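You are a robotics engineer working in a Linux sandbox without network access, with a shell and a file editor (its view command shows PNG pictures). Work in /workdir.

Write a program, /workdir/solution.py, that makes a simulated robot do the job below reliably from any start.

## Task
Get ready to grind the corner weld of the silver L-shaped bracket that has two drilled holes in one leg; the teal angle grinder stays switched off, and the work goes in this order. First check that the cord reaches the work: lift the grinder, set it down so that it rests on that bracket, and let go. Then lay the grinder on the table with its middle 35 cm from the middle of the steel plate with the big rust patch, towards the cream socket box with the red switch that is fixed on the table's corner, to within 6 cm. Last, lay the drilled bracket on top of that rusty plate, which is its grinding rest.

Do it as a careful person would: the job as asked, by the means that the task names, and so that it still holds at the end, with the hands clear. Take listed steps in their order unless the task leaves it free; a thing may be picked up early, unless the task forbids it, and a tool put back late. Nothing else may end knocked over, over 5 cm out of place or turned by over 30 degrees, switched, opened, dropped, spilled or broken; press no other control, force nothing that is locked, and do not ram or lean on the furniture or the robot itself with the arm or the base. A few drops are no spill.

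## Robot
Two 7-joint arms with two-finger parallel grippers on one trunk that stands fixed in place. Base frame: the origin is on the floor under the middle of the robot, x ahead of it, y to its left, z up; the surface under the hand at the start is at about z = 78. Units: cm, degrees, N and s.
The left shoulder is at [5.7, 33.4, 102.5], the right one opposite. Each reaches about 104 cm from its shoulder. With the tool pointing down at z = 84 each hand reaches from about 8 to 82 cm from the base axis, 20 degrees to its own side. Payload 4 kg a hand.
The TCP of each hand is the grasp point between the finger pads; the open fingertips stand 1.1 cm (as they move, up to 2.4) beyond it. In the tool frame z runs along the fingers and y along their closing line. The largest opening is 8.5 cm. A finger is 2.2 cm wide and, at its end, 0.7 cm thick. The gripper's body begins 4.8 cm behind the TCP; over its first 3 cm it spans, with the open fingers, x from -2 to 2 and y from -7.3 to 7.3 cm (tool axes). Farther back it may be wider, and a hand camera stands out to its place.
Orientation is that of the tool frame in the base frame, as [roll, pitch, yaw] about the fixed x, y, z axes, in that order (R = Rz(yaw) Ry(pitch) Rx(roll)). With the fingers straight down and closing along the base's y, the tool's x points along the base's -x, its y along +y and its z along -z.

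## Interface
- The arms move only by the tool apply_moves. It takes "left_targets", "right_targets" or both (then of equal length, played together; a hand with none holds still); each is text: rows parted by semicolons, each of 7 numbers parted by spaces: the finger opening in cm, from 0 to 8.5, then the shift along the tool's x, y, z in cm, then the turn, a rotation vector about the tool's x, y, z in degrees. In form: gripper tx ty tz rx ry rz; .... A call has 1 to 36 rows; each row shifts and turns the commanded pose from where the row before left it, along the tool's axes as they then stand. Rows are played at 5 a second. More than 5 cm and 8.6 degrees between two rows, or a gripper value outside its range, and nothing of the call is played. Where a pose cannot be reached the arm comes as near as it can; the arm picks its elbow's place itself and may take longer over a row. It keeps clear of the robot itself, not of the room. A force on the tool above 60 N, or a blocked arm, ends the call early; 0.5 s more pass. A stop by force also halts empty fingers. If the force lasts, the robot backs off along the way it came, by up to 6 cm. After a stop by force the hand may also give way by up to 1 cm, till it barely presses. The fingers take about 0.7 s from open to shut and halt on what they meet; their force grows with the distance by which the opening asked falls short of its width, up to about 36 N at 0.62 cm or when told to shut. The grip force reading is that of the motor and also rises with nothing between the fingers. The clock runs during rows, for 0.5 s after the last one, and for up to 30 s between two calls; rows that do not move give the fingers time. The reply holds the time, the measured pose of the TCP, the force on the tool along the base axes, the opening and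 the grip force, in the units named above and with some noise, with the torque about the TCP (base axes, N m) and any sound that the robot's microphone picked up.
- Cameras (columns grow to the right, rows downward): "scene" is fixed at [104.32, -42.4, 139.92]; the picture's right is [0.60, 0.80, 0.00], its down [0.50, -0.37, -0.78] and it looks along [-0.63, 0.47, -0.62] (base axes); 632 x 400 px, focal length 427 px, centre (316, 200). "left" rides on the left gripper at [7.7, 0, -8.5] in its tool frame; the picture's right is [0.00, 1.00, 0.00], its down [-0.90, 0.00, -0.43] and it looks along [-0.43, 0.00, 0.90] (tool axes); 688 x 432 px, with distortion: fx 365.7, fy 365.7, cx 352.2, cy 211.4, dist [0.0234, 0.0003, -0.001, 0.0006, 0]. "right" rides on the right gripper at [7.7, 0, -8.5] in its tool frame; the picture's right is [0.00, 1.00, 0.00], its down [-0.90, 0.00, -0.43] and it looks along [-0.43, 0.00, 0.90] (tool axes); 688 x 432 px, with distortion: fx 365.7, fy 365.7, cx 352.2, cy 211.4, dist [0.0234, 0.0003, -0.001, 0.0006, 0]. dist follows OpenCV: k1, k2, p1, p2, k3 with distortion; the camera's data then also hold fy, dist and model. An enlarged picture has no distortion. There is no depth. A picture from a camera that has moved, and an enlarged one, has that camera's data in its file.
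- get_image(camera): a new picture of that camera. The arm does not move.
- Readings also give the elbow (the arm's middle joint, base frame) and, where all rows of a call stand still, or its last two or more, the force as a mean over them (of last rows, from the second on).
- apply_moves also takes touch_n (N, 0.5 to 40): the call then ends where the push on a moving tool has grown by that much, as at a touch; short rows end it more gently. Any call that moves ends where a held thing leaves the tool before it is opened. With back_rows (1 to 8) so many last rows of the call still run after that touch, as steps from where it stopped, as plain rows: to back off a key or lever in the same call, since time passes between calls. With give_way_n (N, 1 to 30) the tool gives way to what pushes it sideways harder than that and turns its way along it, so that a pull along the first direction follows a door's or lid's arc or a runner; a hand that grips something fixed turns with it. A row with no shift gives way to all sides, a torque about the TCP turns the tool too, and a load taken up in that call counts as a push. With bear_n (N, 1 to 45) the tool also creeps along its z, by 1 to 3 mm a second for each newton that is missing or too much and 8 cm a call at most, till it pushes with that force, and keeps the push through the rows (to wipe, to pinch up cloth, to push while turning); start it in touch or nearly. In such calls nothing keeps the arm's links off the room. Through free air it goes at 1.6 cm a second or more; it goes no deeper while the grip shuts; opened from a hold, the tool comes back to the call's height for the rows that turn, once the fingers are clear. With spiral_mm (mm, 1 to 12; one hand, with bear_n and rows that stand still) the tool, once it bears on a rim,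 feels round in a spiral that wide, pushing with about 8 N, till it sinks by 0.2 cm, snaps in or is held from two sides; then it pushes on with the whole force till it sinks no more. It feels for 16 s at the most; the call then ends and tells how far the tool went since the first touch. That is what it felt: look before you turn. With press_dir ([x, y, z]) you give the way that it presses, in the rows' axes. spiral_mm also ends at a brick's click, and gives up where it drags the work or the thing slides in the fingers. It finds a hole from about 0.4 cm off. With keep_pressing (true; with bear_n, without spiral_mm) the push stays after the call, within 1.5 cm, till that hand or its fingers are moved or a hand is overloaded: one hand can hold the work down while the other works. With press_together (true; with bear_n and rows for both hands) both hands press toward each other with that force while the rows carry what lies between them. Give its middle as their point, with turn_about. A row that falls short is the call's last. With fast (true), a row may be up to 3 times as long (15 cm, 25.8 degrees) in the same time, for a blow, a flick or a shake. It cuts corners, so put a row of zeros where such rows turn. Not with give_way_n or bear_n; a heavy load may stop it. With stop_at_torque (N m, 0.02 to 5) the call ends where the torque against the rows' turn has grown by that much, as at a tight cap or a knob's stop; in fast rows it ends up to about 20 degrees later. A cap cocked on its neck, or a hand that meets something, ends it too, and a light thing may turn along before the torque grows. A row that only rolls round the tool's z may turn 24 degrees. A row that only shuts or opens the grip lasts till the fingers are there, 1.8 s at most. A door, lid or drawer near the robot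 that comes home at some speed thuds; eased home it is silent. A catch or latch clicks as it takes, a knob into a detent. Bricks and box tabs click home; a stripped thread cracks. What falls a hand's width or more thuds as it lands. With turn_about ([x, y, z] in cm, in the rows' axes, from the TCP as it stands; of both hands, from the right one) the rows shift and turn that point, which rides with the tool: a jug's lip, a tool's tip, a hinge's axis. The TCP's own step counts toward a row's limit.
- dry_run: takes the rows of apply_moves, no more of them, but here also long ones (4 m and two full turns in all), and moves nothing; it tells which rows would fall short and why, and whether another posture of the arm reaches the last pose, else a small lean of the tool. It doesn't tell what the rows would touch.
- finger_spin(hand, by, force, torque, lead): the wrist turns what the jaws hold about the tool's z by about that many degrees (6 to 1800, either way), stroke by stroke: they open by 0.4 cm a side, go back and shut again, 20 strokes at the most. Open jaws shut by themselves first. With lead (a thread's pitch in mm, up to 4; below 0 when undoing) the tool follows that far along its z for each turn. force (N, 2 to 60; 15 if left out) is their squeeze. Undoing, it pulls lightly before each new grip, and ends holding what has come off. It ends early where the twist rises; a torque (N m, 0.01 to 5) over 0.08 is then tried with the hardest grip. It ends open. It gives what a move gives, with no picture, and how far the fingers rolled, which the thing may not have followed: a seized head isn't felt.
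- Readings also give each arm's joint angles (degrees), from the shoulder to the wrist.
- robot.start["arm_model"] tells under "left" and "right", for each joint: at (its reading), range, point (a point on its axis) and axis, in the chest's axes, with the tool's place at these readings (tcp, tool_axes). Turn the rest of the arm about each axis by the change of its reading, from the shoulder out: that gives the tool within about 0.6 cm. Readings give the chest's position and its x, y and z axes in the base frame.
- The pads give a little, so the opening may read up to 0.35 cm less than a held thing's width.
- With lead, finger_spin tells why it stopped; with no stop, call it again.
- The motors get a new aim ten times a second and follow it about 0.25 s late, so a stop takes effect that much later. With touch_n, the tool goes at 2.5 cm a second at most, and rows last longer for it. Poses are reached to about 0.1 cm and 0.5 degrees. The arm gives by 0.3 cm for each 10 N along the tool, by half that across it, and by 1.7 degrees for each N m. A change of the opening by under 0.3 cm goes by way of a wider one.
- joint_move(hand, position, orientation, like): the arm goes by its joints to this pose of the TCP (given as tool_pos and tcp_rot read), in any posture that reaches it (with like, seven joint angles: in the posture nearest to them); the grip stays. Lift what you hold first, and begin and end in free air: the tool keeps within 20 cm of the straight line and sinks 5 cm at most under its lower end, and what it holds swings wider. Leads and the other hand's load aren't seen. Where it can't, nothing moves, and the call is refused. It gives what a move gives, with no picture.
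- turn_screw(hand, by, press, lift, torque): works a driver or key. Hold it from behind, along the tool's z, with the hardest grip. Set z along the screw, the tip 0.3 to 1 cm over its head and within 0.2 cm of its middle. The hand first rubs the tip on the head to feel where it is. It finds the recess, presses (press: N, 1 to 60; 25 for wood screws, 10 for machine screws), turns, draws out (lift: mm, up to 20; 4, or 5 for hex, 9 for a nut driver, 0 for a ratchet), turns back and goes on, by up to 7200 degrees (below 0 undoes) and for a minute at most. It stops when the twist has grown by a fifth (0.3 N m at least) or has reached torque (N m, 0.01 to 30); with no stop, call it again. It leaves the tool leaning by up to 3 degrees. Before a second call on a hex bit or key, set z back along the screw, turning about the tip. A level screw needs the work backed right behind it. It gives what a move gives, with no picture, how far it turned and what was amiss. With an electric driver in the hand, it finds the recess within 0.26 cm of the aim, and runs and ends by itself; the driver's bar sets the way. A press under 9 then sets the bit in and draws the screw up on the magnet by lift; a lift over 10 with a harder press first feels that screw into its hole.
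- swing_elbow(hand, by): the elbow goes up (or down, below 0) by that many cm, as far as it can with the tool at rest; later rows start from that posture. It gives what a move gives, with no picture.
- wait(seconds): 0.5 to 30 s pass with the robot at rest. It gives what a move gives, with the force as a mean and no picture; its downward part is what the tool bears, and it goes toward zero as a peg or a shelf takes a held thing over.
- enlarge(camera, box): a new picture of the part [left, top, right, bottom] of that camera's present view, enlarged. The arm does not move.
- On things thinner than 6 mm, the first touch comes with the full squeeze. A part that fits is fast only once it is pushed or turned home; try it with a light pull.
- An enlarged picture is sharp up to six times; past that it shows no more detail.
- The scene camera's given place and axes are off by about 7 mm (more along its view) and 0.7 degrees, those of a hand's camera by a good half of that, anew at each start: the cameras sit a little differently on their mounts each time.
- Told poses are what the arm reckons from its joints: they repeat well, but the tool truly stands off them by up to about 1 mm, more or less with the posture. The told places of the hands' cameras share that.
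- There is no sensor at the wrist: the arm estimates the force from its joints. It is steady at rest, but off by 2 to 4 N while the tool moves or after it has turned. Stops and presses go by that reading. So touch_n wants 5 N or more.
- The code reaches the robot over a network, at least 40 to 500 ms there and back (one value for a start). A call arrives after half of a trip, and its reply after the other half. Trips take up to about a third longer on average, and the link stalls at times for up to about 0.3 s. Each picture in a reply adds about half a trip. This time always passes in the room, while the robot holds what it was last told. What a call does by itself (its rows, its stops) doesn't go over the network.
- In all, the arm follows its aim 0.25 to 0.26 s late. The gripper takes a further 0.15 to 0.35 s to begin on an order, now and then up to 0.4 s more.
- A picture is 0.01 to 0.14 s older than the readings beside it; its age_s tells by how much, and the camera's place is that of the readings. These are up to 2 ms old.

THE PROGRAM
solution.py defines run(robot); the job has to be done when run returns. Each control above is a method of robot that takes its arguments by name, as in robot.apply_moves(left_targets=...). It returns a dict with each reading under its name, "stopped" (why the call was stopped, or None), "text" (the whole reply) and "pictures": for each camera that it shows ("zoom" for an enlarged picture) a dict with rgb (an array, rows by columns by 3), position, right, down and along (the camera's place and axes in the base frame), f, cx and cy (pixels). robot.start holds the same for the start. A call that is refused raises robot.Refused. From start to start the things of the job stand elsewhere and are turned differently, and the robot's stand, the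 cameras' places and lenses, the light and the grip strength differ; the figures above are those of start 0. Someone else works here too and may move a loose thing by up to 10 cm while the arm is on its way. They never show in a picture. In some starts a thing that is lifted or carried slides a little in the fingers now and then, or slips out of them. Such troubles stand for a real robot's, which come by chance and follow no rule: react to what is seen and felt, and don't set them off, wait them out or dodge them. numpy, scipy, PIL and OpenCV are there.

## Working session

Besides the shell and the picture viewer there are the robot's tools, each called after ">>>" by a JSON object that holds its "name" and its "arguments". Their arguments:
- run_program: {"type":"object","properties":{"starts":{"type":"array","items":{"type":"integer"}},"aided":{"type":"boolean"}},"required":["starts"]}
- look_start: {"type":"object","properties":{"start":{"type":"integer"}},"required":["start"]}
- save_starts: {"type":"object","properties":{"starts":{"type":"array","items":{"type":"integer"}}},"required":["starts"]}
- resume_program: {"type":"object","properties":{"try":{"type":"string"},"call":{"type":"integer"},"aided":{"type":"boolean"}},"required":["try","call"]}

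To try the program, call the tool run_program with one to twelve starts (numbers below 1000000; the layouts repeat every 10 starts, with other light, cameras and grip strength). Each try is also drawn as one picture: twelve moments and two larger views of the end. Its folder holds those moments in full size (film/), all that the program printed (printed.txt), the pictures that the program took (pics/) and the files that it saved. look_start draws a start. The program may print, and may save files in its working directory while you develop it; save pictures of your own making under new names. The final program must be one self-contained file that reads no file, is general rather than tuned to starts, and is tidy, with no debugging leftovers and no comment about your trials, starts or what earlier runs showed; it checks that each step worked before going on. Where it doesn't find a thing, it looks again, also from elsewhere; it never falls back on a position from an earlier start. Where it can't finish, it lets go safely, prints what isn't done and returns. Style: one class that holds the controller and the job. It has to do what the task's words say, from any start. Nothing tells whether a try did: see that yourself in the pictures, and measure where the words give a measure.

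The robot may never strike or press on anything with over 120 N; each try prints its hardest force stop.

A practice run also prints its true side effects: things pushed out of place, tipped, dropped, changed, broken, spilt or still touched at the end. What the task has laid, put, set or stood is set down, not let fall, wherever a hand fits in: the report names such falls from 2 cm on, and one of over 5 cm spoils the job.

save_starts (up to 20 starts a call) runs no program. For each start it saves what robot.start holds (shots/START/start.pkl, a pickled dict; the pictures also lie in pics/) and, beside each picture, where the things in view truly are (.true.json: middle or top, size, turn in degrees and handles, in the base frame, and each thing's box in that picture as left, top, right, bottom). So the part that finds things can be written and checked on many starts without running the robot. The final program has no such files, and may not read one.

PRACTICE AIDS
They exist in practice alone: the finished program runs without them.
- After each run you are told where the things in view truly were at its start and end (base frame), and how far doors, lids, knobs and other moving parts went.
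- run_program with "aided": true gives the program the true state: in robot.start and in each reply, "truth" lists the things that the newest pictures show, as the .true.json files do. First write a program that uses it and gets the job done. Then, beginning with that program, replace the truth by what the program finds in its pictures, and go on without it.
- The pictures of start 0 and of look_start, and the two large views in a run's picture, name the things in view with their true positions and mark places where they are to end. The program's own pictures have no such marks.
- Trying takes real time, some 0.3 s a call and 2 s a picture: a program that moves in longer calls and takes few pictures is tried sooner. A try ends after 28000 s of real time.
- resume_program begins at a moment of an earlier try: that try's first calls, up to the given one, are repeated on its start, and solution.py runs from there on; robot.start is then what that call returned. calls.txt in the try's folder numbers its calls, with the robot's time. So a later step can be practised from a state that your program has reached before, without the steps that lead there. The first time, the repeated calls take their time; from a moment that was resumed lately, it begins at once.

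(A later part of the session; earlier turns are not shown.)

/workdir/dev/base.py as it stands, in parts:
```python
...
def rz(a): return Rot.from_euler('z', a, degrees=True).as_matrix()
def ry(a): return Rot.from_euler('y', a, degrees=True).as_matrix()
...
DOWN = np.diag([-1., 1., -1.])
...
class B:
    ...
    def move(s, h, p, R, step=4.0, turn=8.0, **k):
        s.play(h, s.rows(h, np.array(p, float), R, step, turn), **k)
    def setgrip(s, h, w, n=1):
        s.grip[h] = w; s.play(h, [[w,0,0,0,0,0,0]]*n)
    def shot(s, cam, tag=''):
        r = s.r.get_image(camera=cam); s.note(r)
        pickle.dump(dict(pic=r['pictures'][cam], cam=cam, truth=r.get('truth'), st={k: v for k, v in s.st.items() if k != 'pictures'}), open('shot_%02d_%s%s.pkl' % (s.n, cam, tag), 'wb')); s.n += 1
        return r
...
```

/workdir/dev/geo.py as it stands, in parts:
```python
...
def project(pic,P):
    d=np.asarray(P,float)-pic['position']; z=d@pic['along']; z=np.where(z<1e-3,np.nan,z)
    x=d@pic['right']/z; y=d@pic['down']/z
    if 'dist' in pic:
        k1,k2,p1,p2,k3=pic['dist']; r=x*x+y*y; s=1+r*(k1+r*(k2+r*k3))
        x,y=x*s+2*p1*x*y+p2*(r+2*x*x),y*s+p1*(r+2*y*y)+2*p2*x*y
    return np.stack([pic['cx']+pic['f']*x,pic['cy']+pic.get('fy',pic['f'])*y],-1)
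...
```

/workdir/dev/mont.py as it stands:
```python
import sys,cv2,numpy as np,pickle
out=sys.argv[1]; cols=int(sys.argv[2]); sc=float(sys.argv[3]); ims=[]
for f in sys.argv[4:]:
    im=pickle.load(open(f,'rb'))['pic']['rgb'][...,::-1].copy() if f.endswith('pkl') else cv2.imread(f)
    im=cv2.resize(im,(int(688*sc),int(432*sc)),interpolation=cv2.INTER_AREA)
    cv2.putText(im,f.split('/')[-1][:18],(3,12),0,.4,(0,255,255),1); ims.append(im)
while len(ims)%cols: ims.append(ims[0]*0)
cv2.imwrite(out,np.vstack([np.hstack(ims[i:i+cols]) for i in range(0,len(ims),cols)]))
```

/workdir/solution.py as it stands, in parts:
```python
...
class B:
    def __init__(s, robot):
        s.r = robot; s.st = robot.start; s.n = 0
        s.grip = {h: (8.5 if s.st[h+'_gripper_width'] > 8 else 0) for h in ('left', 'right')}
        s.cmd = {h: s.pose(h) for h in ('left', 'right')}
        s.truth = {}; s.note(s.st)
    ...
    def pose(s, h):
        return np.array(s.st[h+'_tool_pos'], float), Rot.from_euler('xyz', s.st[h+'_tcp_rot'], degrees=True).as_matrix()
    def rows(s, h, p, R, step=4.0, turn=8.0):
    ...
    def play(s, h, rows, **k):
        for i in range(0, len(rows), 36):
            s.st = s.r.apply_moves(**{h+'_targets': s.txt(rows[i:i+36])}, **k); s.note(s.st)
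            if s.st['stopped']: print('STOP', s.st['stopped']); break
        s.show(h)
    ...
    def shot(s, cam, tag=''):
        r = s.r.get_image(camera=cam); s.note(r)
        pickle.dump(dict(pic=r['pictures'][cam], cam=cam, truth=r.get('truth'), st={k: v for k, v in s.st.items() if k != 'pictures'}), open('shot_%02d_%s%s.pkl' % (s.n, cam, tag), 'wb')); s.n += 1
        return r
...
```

```bash
cd /workdir; sed -e "s/('[a-z_ ]*', //g; s/)//g" runs/007_start7/printed.txt | cut -c1-170 | head -26; python3 dev/mont.py pics/a.png 3 0.7 $(ls runs/007_start7/shot* | sed -n '4p;5p;6p;7p;8p;10p;11p;12p;13p;14p;16p;18p')
```

```text
   TRUE angle grinder [64.9, -21.4, 81.3] 82.0 2 [66.4, -10.1, 86.3] [68.5, -19.6, 81.0]
t 2.7 left [35.03, 44.99, 115.06] [-179.7, 0.3, 179.9] [0.7, -0.1, -1.9] [0.13, -0.12, 0.13] 8.51 0.1 [-92.9, 22.4, -100.0, 85.9, 22.0, 97.3, 175.4]
t 6.8 right [64.76, -22.59, 100.0] [179.9, 0.2, 39.9] [-1.6, 1.2, 0.7] [-0.11, -0.12, 0.27] 8.51 0.1 [5.9, 43.0, -10.0, 52.0, 7.0, 85.6, 26.1]
t 11.0 right [64.69, -22.64, 94.07] [-179.8, 0.1, -97.9] [-1.1, 1.6, -0.1] [-0.19, -0.26, 0.07] 8.51 0.0 [19.2, 44.2, 20.3, 61.4, -14.4, 76.4, -98.9]
t 12.5 right [64.68, -22.69, 94.1] [-179.8, 0.1, -97.8] [-0.4, 1.9, -0.7] [-0.27, 0.01, 0.08] 8.51 0.1 [19.2, 44.2, 20.2, 61.4, -14.4, 76.4, -98.7]
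t 13.8 right [64.73, -22.7, 83.94] [-180.0, 0.0, -98.3] [-0.1, 1.7, 2.1] [-0.31, -0.02, 0.05] 8.51 0.1 [19.2, 50.1, 19.1, 69.5, -16.3, 63.0, -97.4]
t 15.8 right [64.7, -22.67, 80.63] [-180.0, 0.0, -97.8] [-0.1, 0.2, -1.0] [-0.03, -0.12, -0.14] 8.51 0.1 [19.0, 52.5, 18.5, 71.2, -17.0, 58.9, -96.3]
t 17.5 right [64.71, -22.67, 80.66] [-179.9, 0.0, -97.8] [-0.5, 0.3, -1.1] [0.02, -0.17, -0.05] 8.51 0.1 [19.0, 52.4, 18.5, 71.2, -17.0, 58.9, -96.3]
t 19.3 right [64.63, -22.67, 80.67] [179.8, -0.1, -97.7] [-5.2, -1.5, 0.7] [-0.12, -0.58, 0.18] 6.05 29.1 [19.0, 52.5, 18.5, 71.0, -17.0, 59.3, -96.4]
t 20.9 right [64.64, -22.66, 80.67] [179.9, -0.1, -97.7] [-4.7, -1.3, 0.8] [-0.13, -0.6, -0.06] 6.05 28.5 [19.0, 52.5, 18.5, 71.0, -17.0, 59.3, -96.4]
   TRUE angle grinder [64.9, -21.4, 81.3] 83.0 2 [66.4, -10.1, 86.3] [68.5, -19.6, 81.0]
t 22.6 right [64.66, -22.76, 84.66] [-179.9, -0.6, -98.3] [-2.1, 1.2, -18.0] [-0.63, -0.14, -0.18] 6.05 29.0 [19.7, 49.6, 19.6, 69.2, -15.9, 64.0, -97.8]
t 24.2 right [64.71, -22.74, 84.7] [-180.0, -0.7, -98.1] [-2.1, 1.0, -17.5] [-0.71, -0.07, -0.18] 6.05 29.0 [19.8, 49.7, 19.7, 68.9, -15.8, 64.2, -97.8]
   TRUE angle grinder [65.0, -20.9, 85.0] 82.0 20 [66.8, -8.6, 85.3] [68.6, -19.5, 83.9]
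   TRUE drilled steel bracket [38.5, 10.0, 79.3] -83.0 1 [66.8, -8.6, 85.3] [68.6, -19.5, 83.9]
t 30.4 right [55.1, -14.92, 86.39] [-178.9, -1.1, 19.8] [-3.3, -1.0, -19.5] [0.44, -1.15, -0.07] 6.07 28.7 [13.0, 39.0, -10.7, 86.8, 7.1, 53.8, -5.6]
t 32.0 right [55.09, -14.91, 86.34] [-178.9, -1.1, 19.8] [-3.0, 0.0, -19.1] [0.39, -1.05, -0.05] 6.07 28.9 [13.0, 39.0, -10.7, 86.8, 7.1, 53.7, -5.6]
   TRUE angle grinder [53.4, -15.6, 86.4] -161.0 24 [41.7, -19.8, 85.7] [50.5, -13.0, 85.2]
t 37.8 right [42.46, 13.56, 85.76] [-177.9, -0.3, 146.5] [-1.0, -4.0, -17.4] [0.37, 0.36, -0.29] 6.07 29.5 [34.4, 55.2, -39.7, 65.0, 32.9, 72.5, 74.5]
t 39.4 right [42.45, 13.57, 85.76] [-178.0, -0.3, 146.5] [-1.6, -4.5, -17.6] [0.41, 0.23, -0.32] 6.07 28.6 [34.4, 55.2, -39.7, 65.1, 32.9, 72.4, 74.4]
   TRUE angle grinder [44.1, 12.5, 85.8] -34.0 23 [54.4, 5.6, 85.3] [43.8, 8.7, 84.7]
STOP stopped in row 13 (right hand: the force on the tool changed by as much as was asked; the commanded pose now lies on the row's line, as far along as the tool got
t 42.7 right [42.6, 14.02, 83.46] [-179.6, 1.2, 147.3] [0.2, 0.0, -10.6] [0.12, 0.22, -0.21] 6.07 28.9 [35.3, 55.9, -38.3, 67.9, 35.1, 67.6, 72.9]
t 44.2 right [42.64, 13.95, 83.48] [179.9, 0.9, 147.3] [-1.3, 1.6, -9.6] [-0.27, -0.12, -0.3] 6.07 28.7 [34.8, 55.6, -38.5, 68.7, 35.0, 66.8, 73.0]
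   TRUE angle grinder [44.1, 13.1, 83.7] -33.0 12 [54.3, 6.3, 85.7] [44.0, 9.2, 82.8]
t 46.6 right [42.56, 14.18, 83.84] [-179.3, 1.1, 147.5] [-1.7, 2.8, -1.5] [-0.34, 0.25, 0.05] 8.49 0.0 [35.5, 56.0, -38.4, 66.9, 34.7, 68.7, 73.5]
```

View /workdir/pics/a.png

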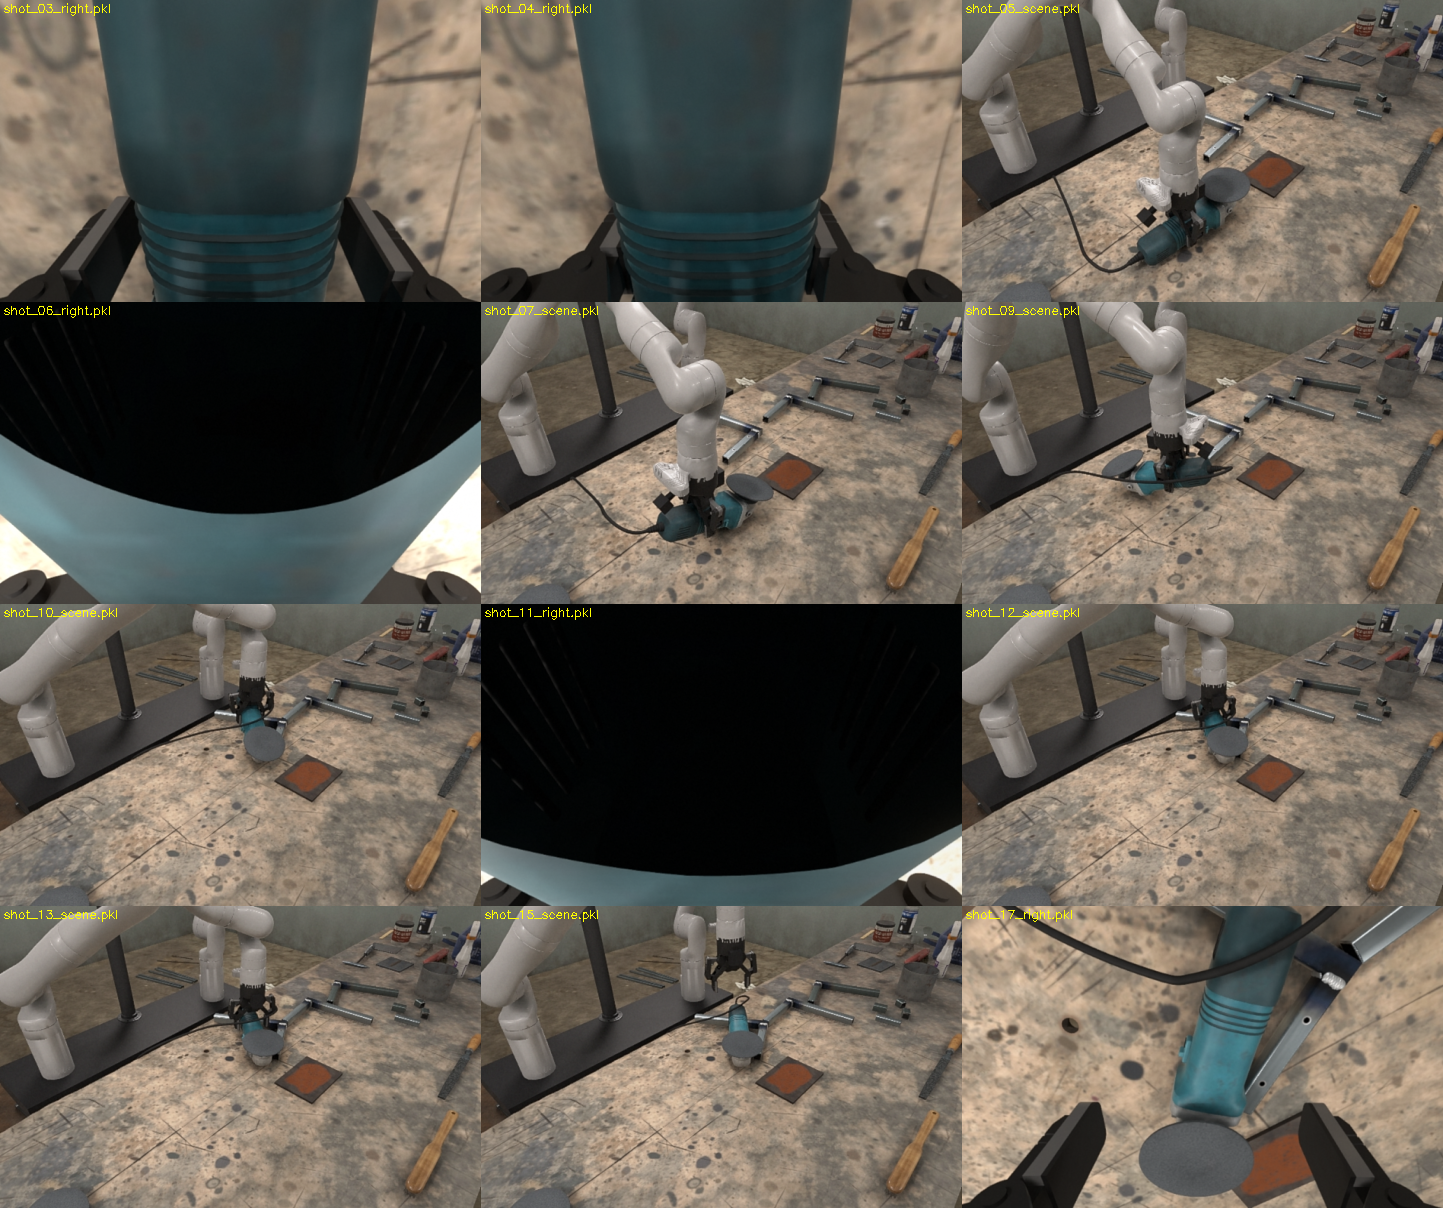

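```bash
cd /workdir; sed -i "s/        print('t', s.st\['time'\], h, .*/        print('t', s.st['time'], h[0], *[s.st[h+'_'+k] for k in ('tool_pos','tcp_rot','contact_force','ft_torque','gripper_width','grasp_force')])/" dev/base.py; cat dev/base.py > solution.py; cat >> solution.py <<'EOF'
def run(robot):
    b = B(robot); h = 'right'
    def T(n='angle grinder'):
        b.shot('scene'); o = b.truth[n]; print('   TRUE', n, o['centre'], o['yaw'], o['tilt'], b.truth['coarse grinding disc']['centre'], b.truth['grinder switch']['centre'], b.truth['grinder switch']['axis']); return np.array(o['centre']), o['yaw']
    def W():
        b.st = robot.wait(seconds=1.0)
    g, yaw = T()
    b.move('left', [35, 45, 115], DOWN)
    u = rz(yaw)[:, 0]
    p = g - 1.2*u
    def RR(y): return rz(y) @ ry(-25) @ rz(180) @ DOWN
    R = RR(yaw)
    b.move(h, [p[0], p[1], 100], R); b.shot(h)
    b.move(h, [p[0], p[1], 90], R); b.shot(h)
    b.move(h, [p[0], p[1], 83], R); b.shot(h)
    b.move(h, [p[0], p[1], 79.5], R, step=0.2, touch_n=7); b.shot(h)
    b.setgrip(h, 0); b.shot(h); T()
    b.move(h, [p[0], p[1], 86], R, step=0.7); b.shot(h); T()
    b.move(h, [p[0], p[1], 85], R, step=0.7)
    k, ky = T('drilled steel bracket')
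    es = rz(ky)[:, 0]; el = -rz(ky)[:, 1]
    corner = k - es*(9.7-1.25) - el*(12.6-1.25)
    a = corner + el*10.9; c = corner + es*13.0
    v = (a-c)/np.linalg.norm(a-c)
    q = a - v*(7.6+1.2); y2 = np.degrees(np.arctan2(v[1], v[0]))
    R = RR(y2)
    b.move(h, [q[0], q[1], 86], R, step=2, turn=5); T(); b.shot(h)
    b.move(h, [q[0], q[1], 82], R, step=0.2, touch_n=16); T()
    b.setgrip(h, 8.5); T(); b.shot(h)
    b.move(h, [q[0], q[1], 102], R); T(); T('drilled steel bracket'); b.shot(h)
    robot.wait(seconds=5); T()
EOF
```

```text
(no output)
```

>>> {"name": "run_program", "arguments": {"starts": [7], "aided": true}}

```text
start 7: the program ran to its end; ended at 39 s after 32 calls; force stops 0; side effects: none; picture: runs/008_start7/film.png
truly, at the start (base frame, cm): angle grinder middle [64.9, -21.4, 81.3], turned 82.0 degrees; drilled steel bracket middle [38.5, 10.0, 79.3], turned -83.0 degrees; work table top [65.0, 5.0, 78.0], turned -90.0 degrees; rusty base plate middle [67.3, 9.8, 78.4], turned -90.0 degrees; coarse grinding disc middle [66.4, -10.1, 86.3], turned 82.0 degrees; weld spatter middle [43.0, 35.9, 78.1], turned -130.0 degrees; grinder switch middle [68.5, -19.6, 81.0], slid to -0.0 (shut 0.0, open 1.0); steel bracket middle [55.7, 39.1, 79.3], turned -83.0 degrees; weld spatter middle [41.1, 48.5, 78.1], turned -170.0 degrees
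truly, at the end (base frame, cm): angle grinder middle [43.5, 13.2, 83.9], turned 137.0 degrees; drilled steel bracket middle [38.5, 10.0, 79.3], turned -83.0 degrees; work table top [65.0, 5.0, 78.0], turned -90.0 degrees; rusty base plate middle [67.3, 9.8, 78.4], turned -90.0 degrees; coarse grinding disc middle [35.1, 20.8, 88.9], turned 137.0 degrees; grinder switch middle [44.2, 17.1, 83.7], slid to -0.0 (shut 0.0, open 1.0); weld spatter middle [43.0, 35.9, 78.1], turned -130.0 degrees; weld spatter middle [41.1, 48.5, 78.1], turned -170.0 degrees; steel bracket middle [55.7, 39.1, 79.3], turned -83.0 degrees; steel bracket middle [57.0, 63.9, 79.3], turned -70.0 degrees
truly, parts that move: grinder switch slides from 0 (shut) to 10 (open) mm: -0 at the start, -0 to -0 on the way, -0 at the end
179.7, 0.2, 179.9] [0.8, 0.2, -1.9] [0.13, -0.13, 0.1] 8.51 0.1
t 6.0 r [64.78, -22.59, 99.96] [-179.7, -24.9, 81.8] [-1.9, 3.0, 0.3] [-0.39, -0.24, 0.13] 8.51 0.1
t 7.2 r [64.74, -22.55, 90.06] [179.7, -25.0, 82.2] [-2.6, 1.9, 1.2] [-0.3, -0.19, 0.06] 8.51 0.1
t 8.3 r [64.79, -22.58, 83.04] [179.9, -25.0, 82.3] [-1.1, 1.0, 2.9] [-0.26, 0.01, 0.18] 8.51 0.2
STOP stopped in row 18 (right hand): the force on the tool changed by as much as was asked; the commanded pose now lies on the row's line, as far along as the tool got
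t 12.7 r [64.78, -22.56, 80.08] [179.9, -24.8, 81.7] [-1.1, 1.2, -1.0] [-0.05, -0.07, -0.08] 8.51 0.0
t 14.6 r [64.69, -22.56, 80.14] [179.9, -24.8, 81.8] [-3.8, -0.7, 3.8] [0.16, 0.19, 0.36] 6.37 27.3
   TRUE angle grinder [64.9, -21.4, 81.3] 83.0 2 [66.4, -10.0, 86.3] [68.5, -19.6, 81.0] [0.13, 0.99, 0.04]
t 17.3 r [64.8, -22.6, 85.66] [-179.5, -24.3, 81.6] [-1.5, 0.7, -17.6] [-0.72, -0.01, -0.2] 6.07 28.5
   TRUE angle grinder [65.0, -21.3, 86.3] 82.0 1 [66.6, -9.7, 90.5] [68.6, -19.6, 85.9] [0.14, 0.99, -0.02]
t 19.0 r [64.85, -22.55, 85.27] [-179.8, -25.8, 82.2] [-1.7, 1.3, -19.4] [-0.91, 0.02, -0.14] 6.07 28.9
   TRUE drilled steel bracket [38.5, 10.0, 79.3] -83.0 1 [66.6, -9.7, 90.3] [68.7, -19.5, 85.5] [0.14, 0.99, -0.01]
t 23.9 r [44.35, 12.36, 85.77] [179.4, -24.3, 137.2] [1.2, 0.6, -18.3] [-0.76, -0.25, -0.02] 6.07 27.9
   TRUE angle grinder [43.5, 13.2, 86.4] 137.0 2 [34.9, 21.2, 90.5] [44.2, 17.2, 86.0] [-0.73, 0.68, -0.03]
STOP stopped in row 19 (right hand): the force on the tool changed by as much as was asked; the commanded pose now lies on the row's line, as far along as the tool got
t 28.5 r [44.43, 12.46, 83.46] [-179.9, -26.5, 137.2] [-2.9, -0.8, -10.8] [-0.23, -0.48, -0.05] 6.07 28.6
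   TRUE angle grinder [43.5, 13.4, 84.1] 137.0 1 [35.0, 21.2, 88.7] [44.2, 17.3, 83.7] [-0.73, 0.68, 0.01]
t 31.4 r [44.46, 12.19, 83.13] [-179.9, -25.3, 136.9] [-0.4, -1.5, -0.1] [0.25, 0.01, 0.04] 8.51 0.0
   TRUE angle grinder [43.5, 13.2, 83.9] 137.0 4 [35.1, 20.8, 88.9] [44.2, 17.1, 83.7] [-0.73, 0.68, 0.04]
t 33.1 r [44.22, 12.75, 101.95] [180.0, -25.3, 136.9] [-3.5, -0.5, -2.1] [0.23, -0.46, -0.16] 8.51 0.0
   TRUE angle grinder [43.5, 13.2, 83.9] 137.0 4 [35.1, 20.8, 88.9] [44.2, 17.1, 83.7] [-0.73, 0.68, 0.04]
   TRUE drilled steel bracket [38.5, 10.0, 79.3] -83.0 1 [35.1, 20.8, 88.9] [44.2, 17.1, 83.7] [-0.73, 0.68, 0.04]
   TRUE angle grinder [43.5, 13.2, 83.9] 137.0 4 [35.1, 20.8, 88.9] [44.2, 17.1, 83.7] [-0.73, 0.68, 0.04]
```

```bash
cd /workdir; python3 dev/mont.py pics/a.png 3 0.7 $(ls runs/008_start7/shot* | sed -n '2,8p;11p;14p;15p;17p')
```

```text
(no output)
```

View /workdir/pics/a.png

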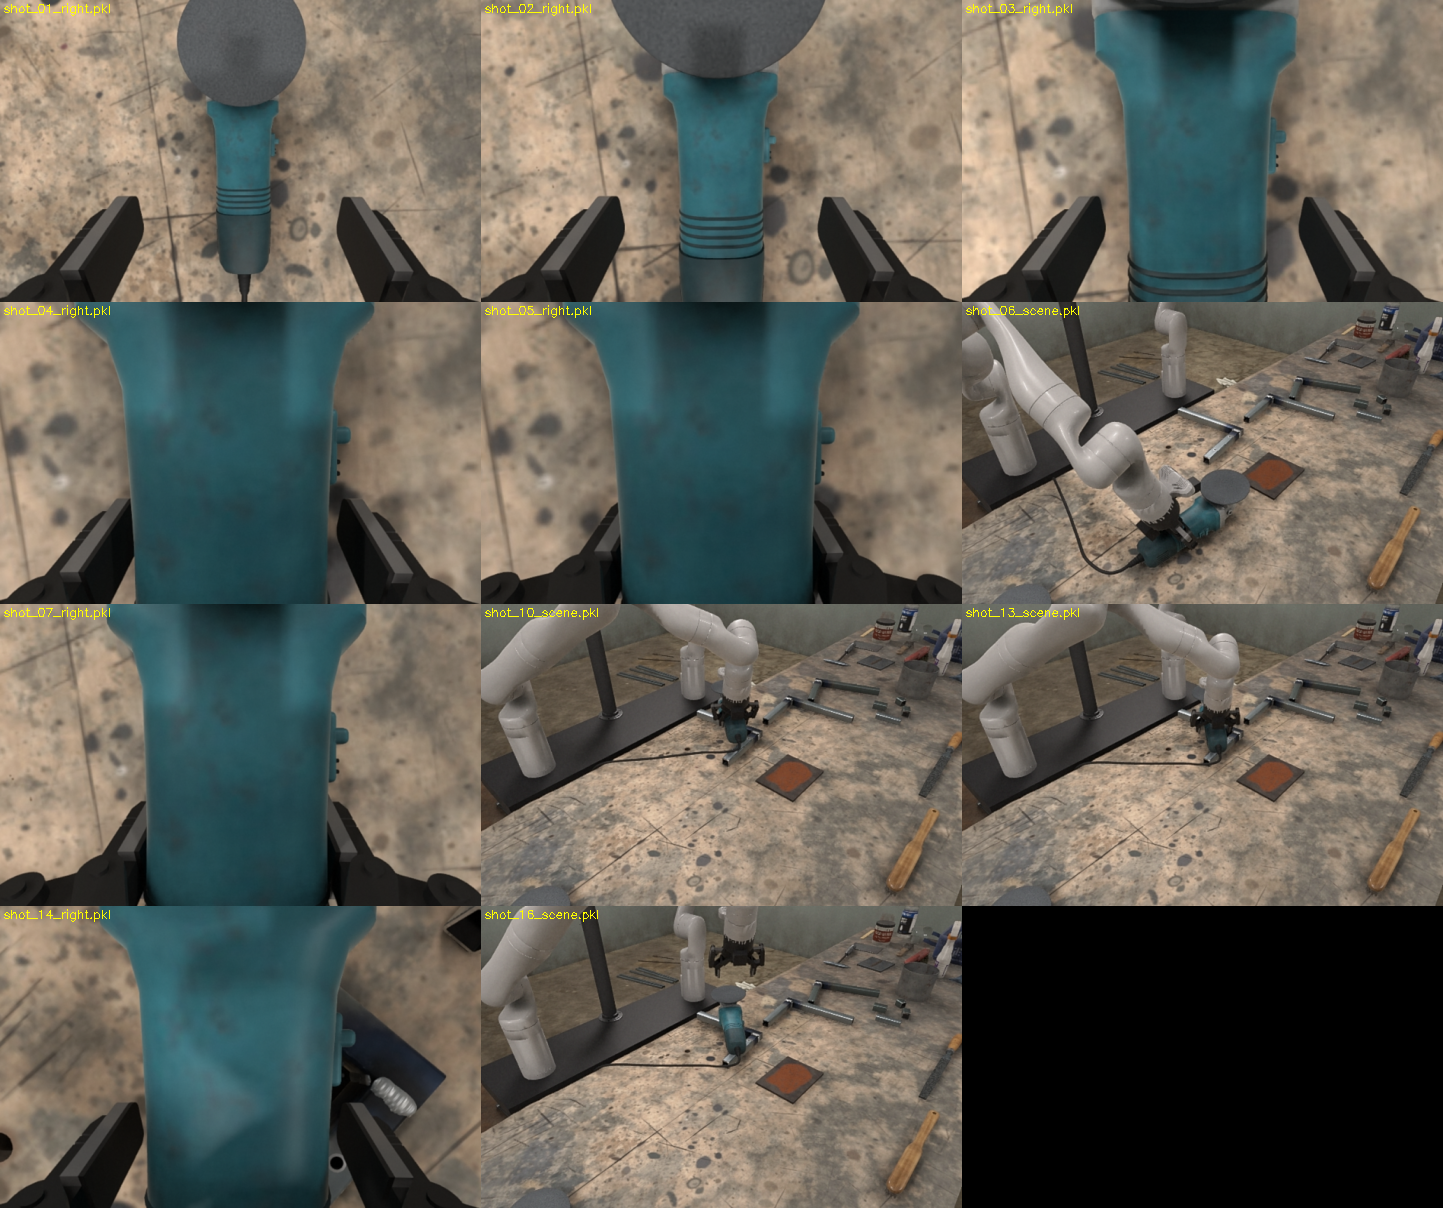

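```bash
cd /workdir; cat > dev/aided1.py <<'EOF'
import pickle
import cv2
import numpy as np
from scipy.spatial.transform import Rotation

OPEN = 8.5
SHOULDER = {"left": np.array([5.7, 33.4, 102.5]), "right": np.array([5.7, -33.4, 102.5])}
MIRROR = {"left": -1.0, "right": 1.0}
UPPER_ARM, FOREARM, HAND = 42.1, 31.4, 31.0
CAMERA_AT = np.array([7.7, 0.0, -8.5])
CAMERA_LOOK = np.array([-0.4305, 0.0, 0.9026])


class Job:
    def __init__(self, robot):
        self.robot = robot
        self.state = robot.start
        self.opening = {"left": OPEN, "right": OPEN}
        self.table = 78.0
        self.truth = {}
        self.n = 0
        self.note(robot.start)

    def note(self, r):
        for o in r.get('truth') or []:
            old = self.truth.get(o['name'])
            if old and o['name'] in ('angle grinder', 'drilled steel bracket', 'rusty base plate') and (np.linalg.norm(np.subtract(old['centre'], o['centre'])) > 0.15 or old['tilt'] != o['tilt']):
                print('      TRUE', o['name'], o['centre'], o['yaw'], o['tilt'])
            self.truth[o['name']] = o

    def log(self, h, what):
        s = self.state
        print('t', s['time'], what, h[0], np.round(self.pose(h), 1), *[s[h + '_' + k] for k in ('contact_force', 'gripper_width', 'grasp_force')], np.round(s[h + '_joint angles']).astype(int), s['stopped'] or '', [(k, v) for k, v in s.items() if 'sound' in k or 'hear' in k])

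    @staticmethod
    def wrap(a):
        return (a + 180.0) % 360.0 - 180.0

    @staticmethod
    def unit(a):
        a = np.radians(a)
        return np.stack([np.cos(a), np.sin(a)], -1)

    @staticmethod
    def bearing(v):
        return np.degrees(np.arctan2(v[..., 1], v[..., 0]))

    @staticmethod
    def axes(pose):
        return Rotation.from_euler("xyz", [180.0, -pose[4], pose[3]], degrees=True).as_matrix()

    def frame(self, hand):
        return (np.array(self.state[hand + "_tool_pos"], float),
                Rotation.from_euler("xyz", self.state[hand + "_tcp_rot"], degrees=True).as_matrix())

    def pose(self, hand):
        _, pitch, yaw = self.state[hand + "_tcp_rot"]
        return np.array([*self.state[hand + "_tool_pos"], yaw, -pitch])

    def polar(self, hand, pose):
        out = pose[:2] - HAND * np.sin(np.radians(pose[4])) * self.unit(pose[3]) - SHOULDER[hand][:2]
        az = self.bearing(out)
        return np.array([np.hypot(*out), az, pose[2], self.wrap(pose[3] - az), pose[4]])

    def cartesian(self, hand, polar):
        r, az, z, twist, lean = polar
        xy = SHOULDER[hand][:2] + r * self.unit(az) + HAND * np.sin(np.radians(lean)) * self.unit(az + twist)
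        return np.array([*xy, z, az + twist, lean])

    def strain(self, hand, polar):
        r, _, z, twist, lean = np.atleast_2d(polar).T
        tw, le = np.radians(twist), np.radians(lean)
        up = z + HAND * np.cos(le) - SHOULDER[hand][2]
        d = np.hypot(r, up)
        slope = np.arctan2(up, r) - np.arccos(np.clip((d * d + FOREARM ** 2 - UPPER_ARM ** 2) / (2 * d * FOREARM), -1, 1))
        bend = np.degrees(np.arccos(np.cos(slope) * np.sin(le) * np.cos(tw) - np.sin(slope) * np.cos(le)))
        return float(np.max([(d - 66) / 6, (32 - d) / 7, (bend - 100) / 14, (abs(twist) - 150) / 22, 0.6 * (25 - bend) / 25, 0 * d]))

    def arc(self, hand, a, b, bulge=0.0):
        pa, pb = self.polar(hand, a), self.polar(hand, b)
        t = np.linspace(0, 1, 13)[1:, None]
        path = pa + t * (pb - pa)
        path[:, 0] += bulge * np.sin(np.pi * t[:, 0])
        return [self.cartesian(hand, p) for p in path], self.strain(hand, path)

    def rows(self, hand, path, step, turn):
        place, axes = self.frame(hand)
        rows = []
        for pose in path:
            shift = pose[:3] - place
            spin = Rotation.from_matrix(axes.T @ self.axes(pose)).as_rotvec(degrees=True)
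            count = int(max(np.linalg.norm(shift) / step, np.linalg.norm(spin) / turn)) + 1
            for _ in range(count):
                rows.append([self.opening[hand], *(axes.T @ shift / count), *(spin / count)])
                axes = axes @ Rotation.from_rotvec(spin / count, degrees=True).as_matrix()
            place = pose[:3]
        return rows

    @staticmethod
    def targets(hand, rows):
        return {hand + "_targets": "; ".join(" ".join("%.4f" % v for v in row) for row in rows)}

    def reachable(self, hand, path):
        text = self.robot.dry_run(**self.targets(hand, self.rows(hand, path, 100, 90)))["text"]
        if 'short' in text: print('   dry:', text[:200])
        return "short" not in text

    def play(self, hand, rows, what='', **options):
        for i in range(0, len(rows), 36):
            self.state = self.robot.apply_moves(**self.targets(hand, rows[i:i + 36]), **options)
            self.note(self.state); self.log(hand, what)
            if self.state["stopped"]:
                return False
        return True

    def move(self, hand, path, step=3.0, turn=7.0, **options):
        return self.play(hand, self.rows(hand, path, step, turn), 'move', **options)

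    def fingers(self, hand, opening):
        self.opening[hand] = opening
        self.play(hand, [[opening, 0, 0, 0, 0, 0, 0]] * 3, 'fingers')

    def travel(self, hand, pose):
        _, az, _, twist, _ = self.polar(hand, pose)
        like = [MIRROR[hand] * az, 40, 0, 75, 0, 70, MIRROR[hand] * twist]
        try:
            self.state = self.robot.joint_move(hand=hand, position=[float(v) for v in pose[:3]],
                                               orientation=[180.0, -float(pose[4]), float(self.wrap(pose[3]))], like=[float(v) for v in like])
            self.note(self.state); self.log(hand, 'travel')
        except self.robot.Refused as e:
            print('REFUSED', np.round(pose, 1), e)
            self.move(hand, self.arc(hand, self.pose(hand), pose)[0])

    def view_pose(self, target, yaw, lean, distance):
        axes = self.axes([0, 0, 0, yaw, lean])
        return np.array([*(np.array(target) - axes @ (CAMERA_AT + distance * CAMERA_LOOK)), yaw, lean])

    def best_view(self, hand, target, yaw, lean, distance):
        options = []
        for dy in (0, 20, -20, 45, -45, 90, -90, 180):
            for dl in range(0, 60, 8):
                pose = self.view_pose(target, yaw + dy, lean - dl, distance)
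                strain = self.strain(hand, self.polar(hand, pose))
                options.append((abs(dy) / 60 + dl / 25 + strain + 20 * max(strain - 0.8, 0), pose))
        return min(options, key=lambda o: o[0])[1]

    def shot(self, cam, tag, around=None):
        r = self.robot.get_image(camera=cam); self.note(r)
        pic = r['pictures'][cam]
        st = {k: v for k, v in self.state.items() if k not in ('pictures', 'truth')}
        pickle.dump(dict(pic=pic, cam=cam, truth=dict(self.truth), st=st), open('s%02d_%s_%s.pkl' % (self.n, cam[0], tag), 'wb')); self.n += 1
        if around is not None:
            d = np.array(around) - pic['position']; z = d @ pic['along']
            u, v, w = pic['cx'] + pic['f'] * (d @ pic['right']) / z, pic['cy'] + pic['f'] * (d @ pic['down']) / z, pic['f'] * 26 / z
            H, W = pic['rgb'].shape[:2]
            try:
                r = self.robot.enlarge(camera=cam, box=[int(max(u - w, 0)), int(max(v - w * .75, 0)), int(min(u + w, W)), int(min(v + w * .75, H))])
                z = r['pictures']['zoom']
                if self.n < 12: print('zoom', [k for k in r], {k: (v if k != 'rgb' else v.shape) for k, v in z.items()}, u, v, w)
                pickle.dump(dict(pic=z, cam=cam, truth=dict(self.truth), st=st), open('s%02d_%s_%sZ.pkl' % (self.n, cam[0], tag), 'wb')); self.n += 1
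            except self.robot.Refused as e:
                print('REFUSED', e)

    def thing(self, name):
        o = self.truth[name]
        return np.array([*o['centre'], o['yaw']], float)

    @staticmethod
    def raised(pose, by, lean=0.0):
        return pose + np.array([0, 0, by, 0, lean])

    def grip_pose(self, g, lean):
        le = np.radians(lean)
        z = g[2] + 2.4 - (4.8 * np.cos(le) - 2 * np.sin(le))
        return np.array([*(g[:2] - 1.3 * self.unit(g[3])), max(z, g[2] - 0.85), g[3], lean])

    def grip_strain(self, g, lean):
        p = self.grip_pose(g, lean)
        return self.strain('right', [self.polar('right', q) for q in (p, self.raised(p, 9), self.raised(p, 4.5, 4))])

    def draw_closer(self):
        h = 'right'
        g = self.thing('angle grinder')
        lean = min((5, 0, -5, -10, -15, -20), key=lambda l: self.grip_strain(g, l) + abs(l) / 40)
        p = self.grip_pose(g, 0); p[2] = g[2] - 0.3; p[3] += 180; p[4] = -lean
        self.travel(h, self.best_view(h, g[:3], p[3], 20, 30)); self.shot(h, 'dlook')
        if np.linalg.norm(self.thing('angle grinder')[:2] - g[:2]) > 1: return
        self.move(h, self.arc(h, self.pose(h), self.raised(p, 10))[0][2::3]); self.shot(h, 'dhover')
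        if np.linalg.norm(self.thing('angle grinder')[:2] - g[:2]) > 1: return
        self.move(h, [p], 0.5, touch_n=10); self.shot(h, 'dlow')
        self.fingers(h, 0)
        opts = []
        for d in range(0, 30, 3):
            for a in range(0, 360, 30):
                for t in (0, 20, -20, 40, -40):
                    g2 = g + [*(d * self.unit(a)), 0, t]
                    s = self.grip_strain(g2, 30)
                    if s < 0.7: opts.append((d + abs(t) / 4 + 5 * s, g2))
        g2 = min(opts, key=lambda o: o[0])[1]; print('drag to', g2)
        q = p.copy(); q[:2] = self.grip_pose(g2, 0)[:2]; q[3] = g2[3] + 180
        self.move(h, [q], 1, 2.5)
        self.fingers(h, OPEN)
        self.move(h, [self.raised(q, 16)])

    def pick_grinder(self, goals):
        h = 'right'
        for attempt in range(6):
            g = self.thing('angle grinder')
            lean = min((26, 30, 34, 38), key=lambda l: max(self.grip_strain(g, l), min(self.grip_strain(q, l) for q in goals)) + abs(l - 31) / 25)
            print('lean', lean, self.grip_strain(g, lean), min(self.grip_strain(q, lean) for q in goals))
            if self.grip_strain(g, lean) > 1:
                self.draw_closer(); continue
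            p = self.grip_pose(g, lean)
            self.travel(h, self.best_view(h, [*(g[:2] + 3 * self.unit(g[3])), g[2]], g[3], 25, 32)); self.shot(h, 'glook')
            if np.linalg.norm(self.thing('angle grinder')[:2] - g[:2]) > 0.5: continue
            self.move(h, self.arc(h, self.pose(h), self.raised(p, 9))[0][2::3]); self.shot(h, 'ghover')
            if np.linalg.norm(self.thing('angle grinder')[:2] - g[:2]) > 0.5:
                self.move(h, [self.raised(p, 17, -10)]); continue
            self.reachable(h, [p])
            self.move(h, [self.raised(p, 1)], 0.5, touch_n=10); self.shot(h, 'glow')
            if np.linalg.norm(self.thing('angle grinder')[:2] - g[:2]) > 0.5:
                self.move(h, [self.raised(p, 9), self.raised(p, 17, -10)]); continue
            self.move(h, [p], 0.2, touch_n=7)
            self.fingers(h, 0); self.shot(h, 'gshut')
            self.move(h, [self.raised(p, 4.6, 4)], 0.6); self.shot(h, 'gheld')
            if self.holding(h): return lean
            self.fingers(h, OPEN); self.move(h, [self.raised(p, 9), self.raised(p, 17, -10)])

    def holding(self, h):
        return self.state[h + '_gripper_width'] > 1.5 and not self.state['stopped']

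    def put_grinder(self, goals, watch):
        h = 'right'
        for attempt in range(4):
            lean = self.pick_grinder(goals())
            for k in range(3):
                opts = []
                for q in goals():
                    p = self.grip_pose(q, lean); top = self.raised(p, 81.3 + 4.6 - q[2], 4)
                    for bulge in (0, 8, 16):
                        path, s = self.arc(h, self.pose(h), top, bulge)
                        opts.append((max(s, self.grip_strain(q, lean)) + bulge / 60 + abs(self.polar(h, top)[3] - self.polar(h, self.pose(h))[3]) / 200, path, p, q))
                opts.sort(key=lambda o: o[0])
                for c, path, p, q in opts[:6]:
                    if self.reachable(h, path + [p]): break
                print('goal', np.round(q, 1), c)
                self.move(h, path, 1.5, 4)
                self.shot(h, 'gover'); self.shot('left', 'watch', self.thing(watch)[:3]); self.shot('scene', 'watch', self.thing(watch)[:3])
                if not self.holding(h) or min(np.linalg.norm(q[:2] - o[:2]) for o in goals()) < 0.7: break
            ok = self.holding(h)
            if ok:
                self.move(h, [self.raised(p, -1, 2.5)], 0.2, touch_n=16)
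                for k in range(4):
                    self.state = self.robot.wait(seconds=0.5)
                    if self.state[h + '_contact_force'][2] > -5: break
                    self.move(h, [self.raised(self.pose(h), -0.25)])
            self.fingers(h, OPEN)
            p = self.pose(h)
            self.move(h, [self.raised(p, 9), self.raised(p, 15, -5)])
            g = self.thing('angle grinder')
            self.travel(h, self.best_view(h, [*(g[:2] + 3 * self.unit(g[3])), g[2]], g[3], 25, 34)); self.shot(h, 'gcheck')
            if ok: return

    def bracket(self):
        k = self.thing('drilled steel bracket')
        es, el = self.unit(k[3]), self.unit(k[3] - 90)
        return k[:2] - 9.7 * es - 12.6 * el, el, es

    def on_bracket(self):
        c, el, es = self.bracket(); c = c + 1.25 * (el + es); out = []
        for a, b in ((el, es), (es, el)):
            v = 10.9 * a - 13.0 * b; v /= np.linalg.norm(v)
            out.append(np.array([*(c + 10.9 * a - 7.6 * v), 83.85, self.bearing(v)]))
        return out

    def on_table(self):
        p = self.thing('rusty base plate')[:2] + [15.6, -31.3]
        return [np.array([*p, 81.3, a]) for a in range(-45, 60, 15)]

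    def lay_bracket(self):
        h = 'left'
        for attempt in range(5):
            c, el, es = self.bracket(); yaw = self.bearing(el)
            def plans(flips, leans):
                pl = self.thing('rusty base plate'); opts = []
                for flip in flips:
                    for lean in leans:
                        for turn in (0, 180):
                            p = np.array([*(c + 8 * el + 1.25 * es), 80.75, yaw + flip, lean])
                            a = pl[3] + turn
                            q = np.array([*(pl[:2] + (8 - 8.5) * self.unit(a) + (1.25 - 6.5) * self.unit(a + 90)), 81.55, a + flip, lean])
                            s = self.strain(h, [self.polar(h, v) for v in (p, q, self.raised(p, 10), self.raised(q, 8))])
                            opts.append((s + abs(lean) / 30 + abs(self.polar(h, p)[3] - self.polar(h, q)[3]) / 200, p, q, flip))
                return min(opts, key=lambda o: o[0])
            s, p, q, flip = plans((0, 180), (0, 15, -15, 30, -30)); print('bracket plan', s, p, q)
            self.travel(h, self.best_view(h, self.thing('rusty base plate')[:3], q[3], 25, 32)); self.shot(h, 'plook')
            self.travel(h, self.best_view(h, self.thing('drilled steel bracket')[:3], p[3], 25, 36)); self.shot(h, 'blook')
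            if np.linalg.norm(self.bracket()[0] - c) > 0.5: continue
            self.move(h, self.arc(h, self.pose(h), self.raised(p, 9))[0][2::3]); self.shot(h, 'bhover')
            if np.linalg.norm(self.bracket()[0] - c) > 0.5: continue
            self.opening[h] = 6.0
            self.move(h, [p], 0.5, touch_n=10); self.shot(h, 'blow')
            if np.linalg.norm(self.bracket()[0] - c) < 0.5:
                self.fingers(h, 0); self.shot(h, 'bshut')
                self.move(h, [self.raised(p, 4.2)], 0.6); self.shot(h, 'bheld')
                for k in range(3):
                    if not self.holding(h): break
                    path = self.arc(h, self.pose(h), self.raised(q, 3.4))[0]; self.reachable(h, path)
                    self.move(h, path, 1.5, 4); self.shot(h, 'bover'); self.shot('right', 'bwatch', q[:3]); self.shot('scene', 'bwatch', q[:3])
                    q2 = plans((flip,), (p[4],))[2]
                    if np.linalg.norm(q2[:2] - q[:2]) < 0.5: break
                    q = q2
                ok = self.holding(h)
                if ok: self.move(h, [self.raised(q, -0.6)], 0.2, touch_n=8)
            else: ok = False
            self.fingers(h, 6.0)
            self.move(h, [self.raised(self.pose(h), 10)]); self.fingers(h, OPEN)
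            if ok:
                self.travel(h, self.best_view(h, self.thing('drilled steel bracket')[:3], q[3], 25, 36)); self.shot(h, 'bcheck'); return

    def run(self):
        for h, views in (('left', [([42, 15, 78], -150, 15, 48), ([62, 15, 78], -30, 20, 44), ([42, 10, 80], 72, -15, 52)]),
                         ('right', [([45, -35, 78], 150, 15, 48), ([88, -48, 78], 150, -10, 54), ([62, -20, 78], 20, 20, 46)])):
            self.move(h, [self.raised(self.pose(h), 3)])
            for v in views:
                self.travel(h, self.best_view(h, *v)); self.shot(h, 'survey')
        self.shot('scene', 'survey', self.thing('drilled steel bracket')[:3])
        self.put_grinder(self.on_bracket, 'drilled steel bracket')
        self.shot('left', 'rest', self.thing('drilled steel bracket')[:3])
        self.travel('left', self.best_view('left', self.thing('rusty base plate')[:3], 100, -15, 52))
        self.put_grinder(self.on_table, 'rusty base plate')
        self.travel('right', self.best_view('right', self.thing('rusty base plate')[:3], -105, -20, 56)); self.shot('right', 'pwatch')
        self.lay_bracket()
        self.shot('scene', 'end')


def run(robot):
    Job(robot).run()
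EOF
cp dev/aided1.py solution.py
```

```text
(no output)
```

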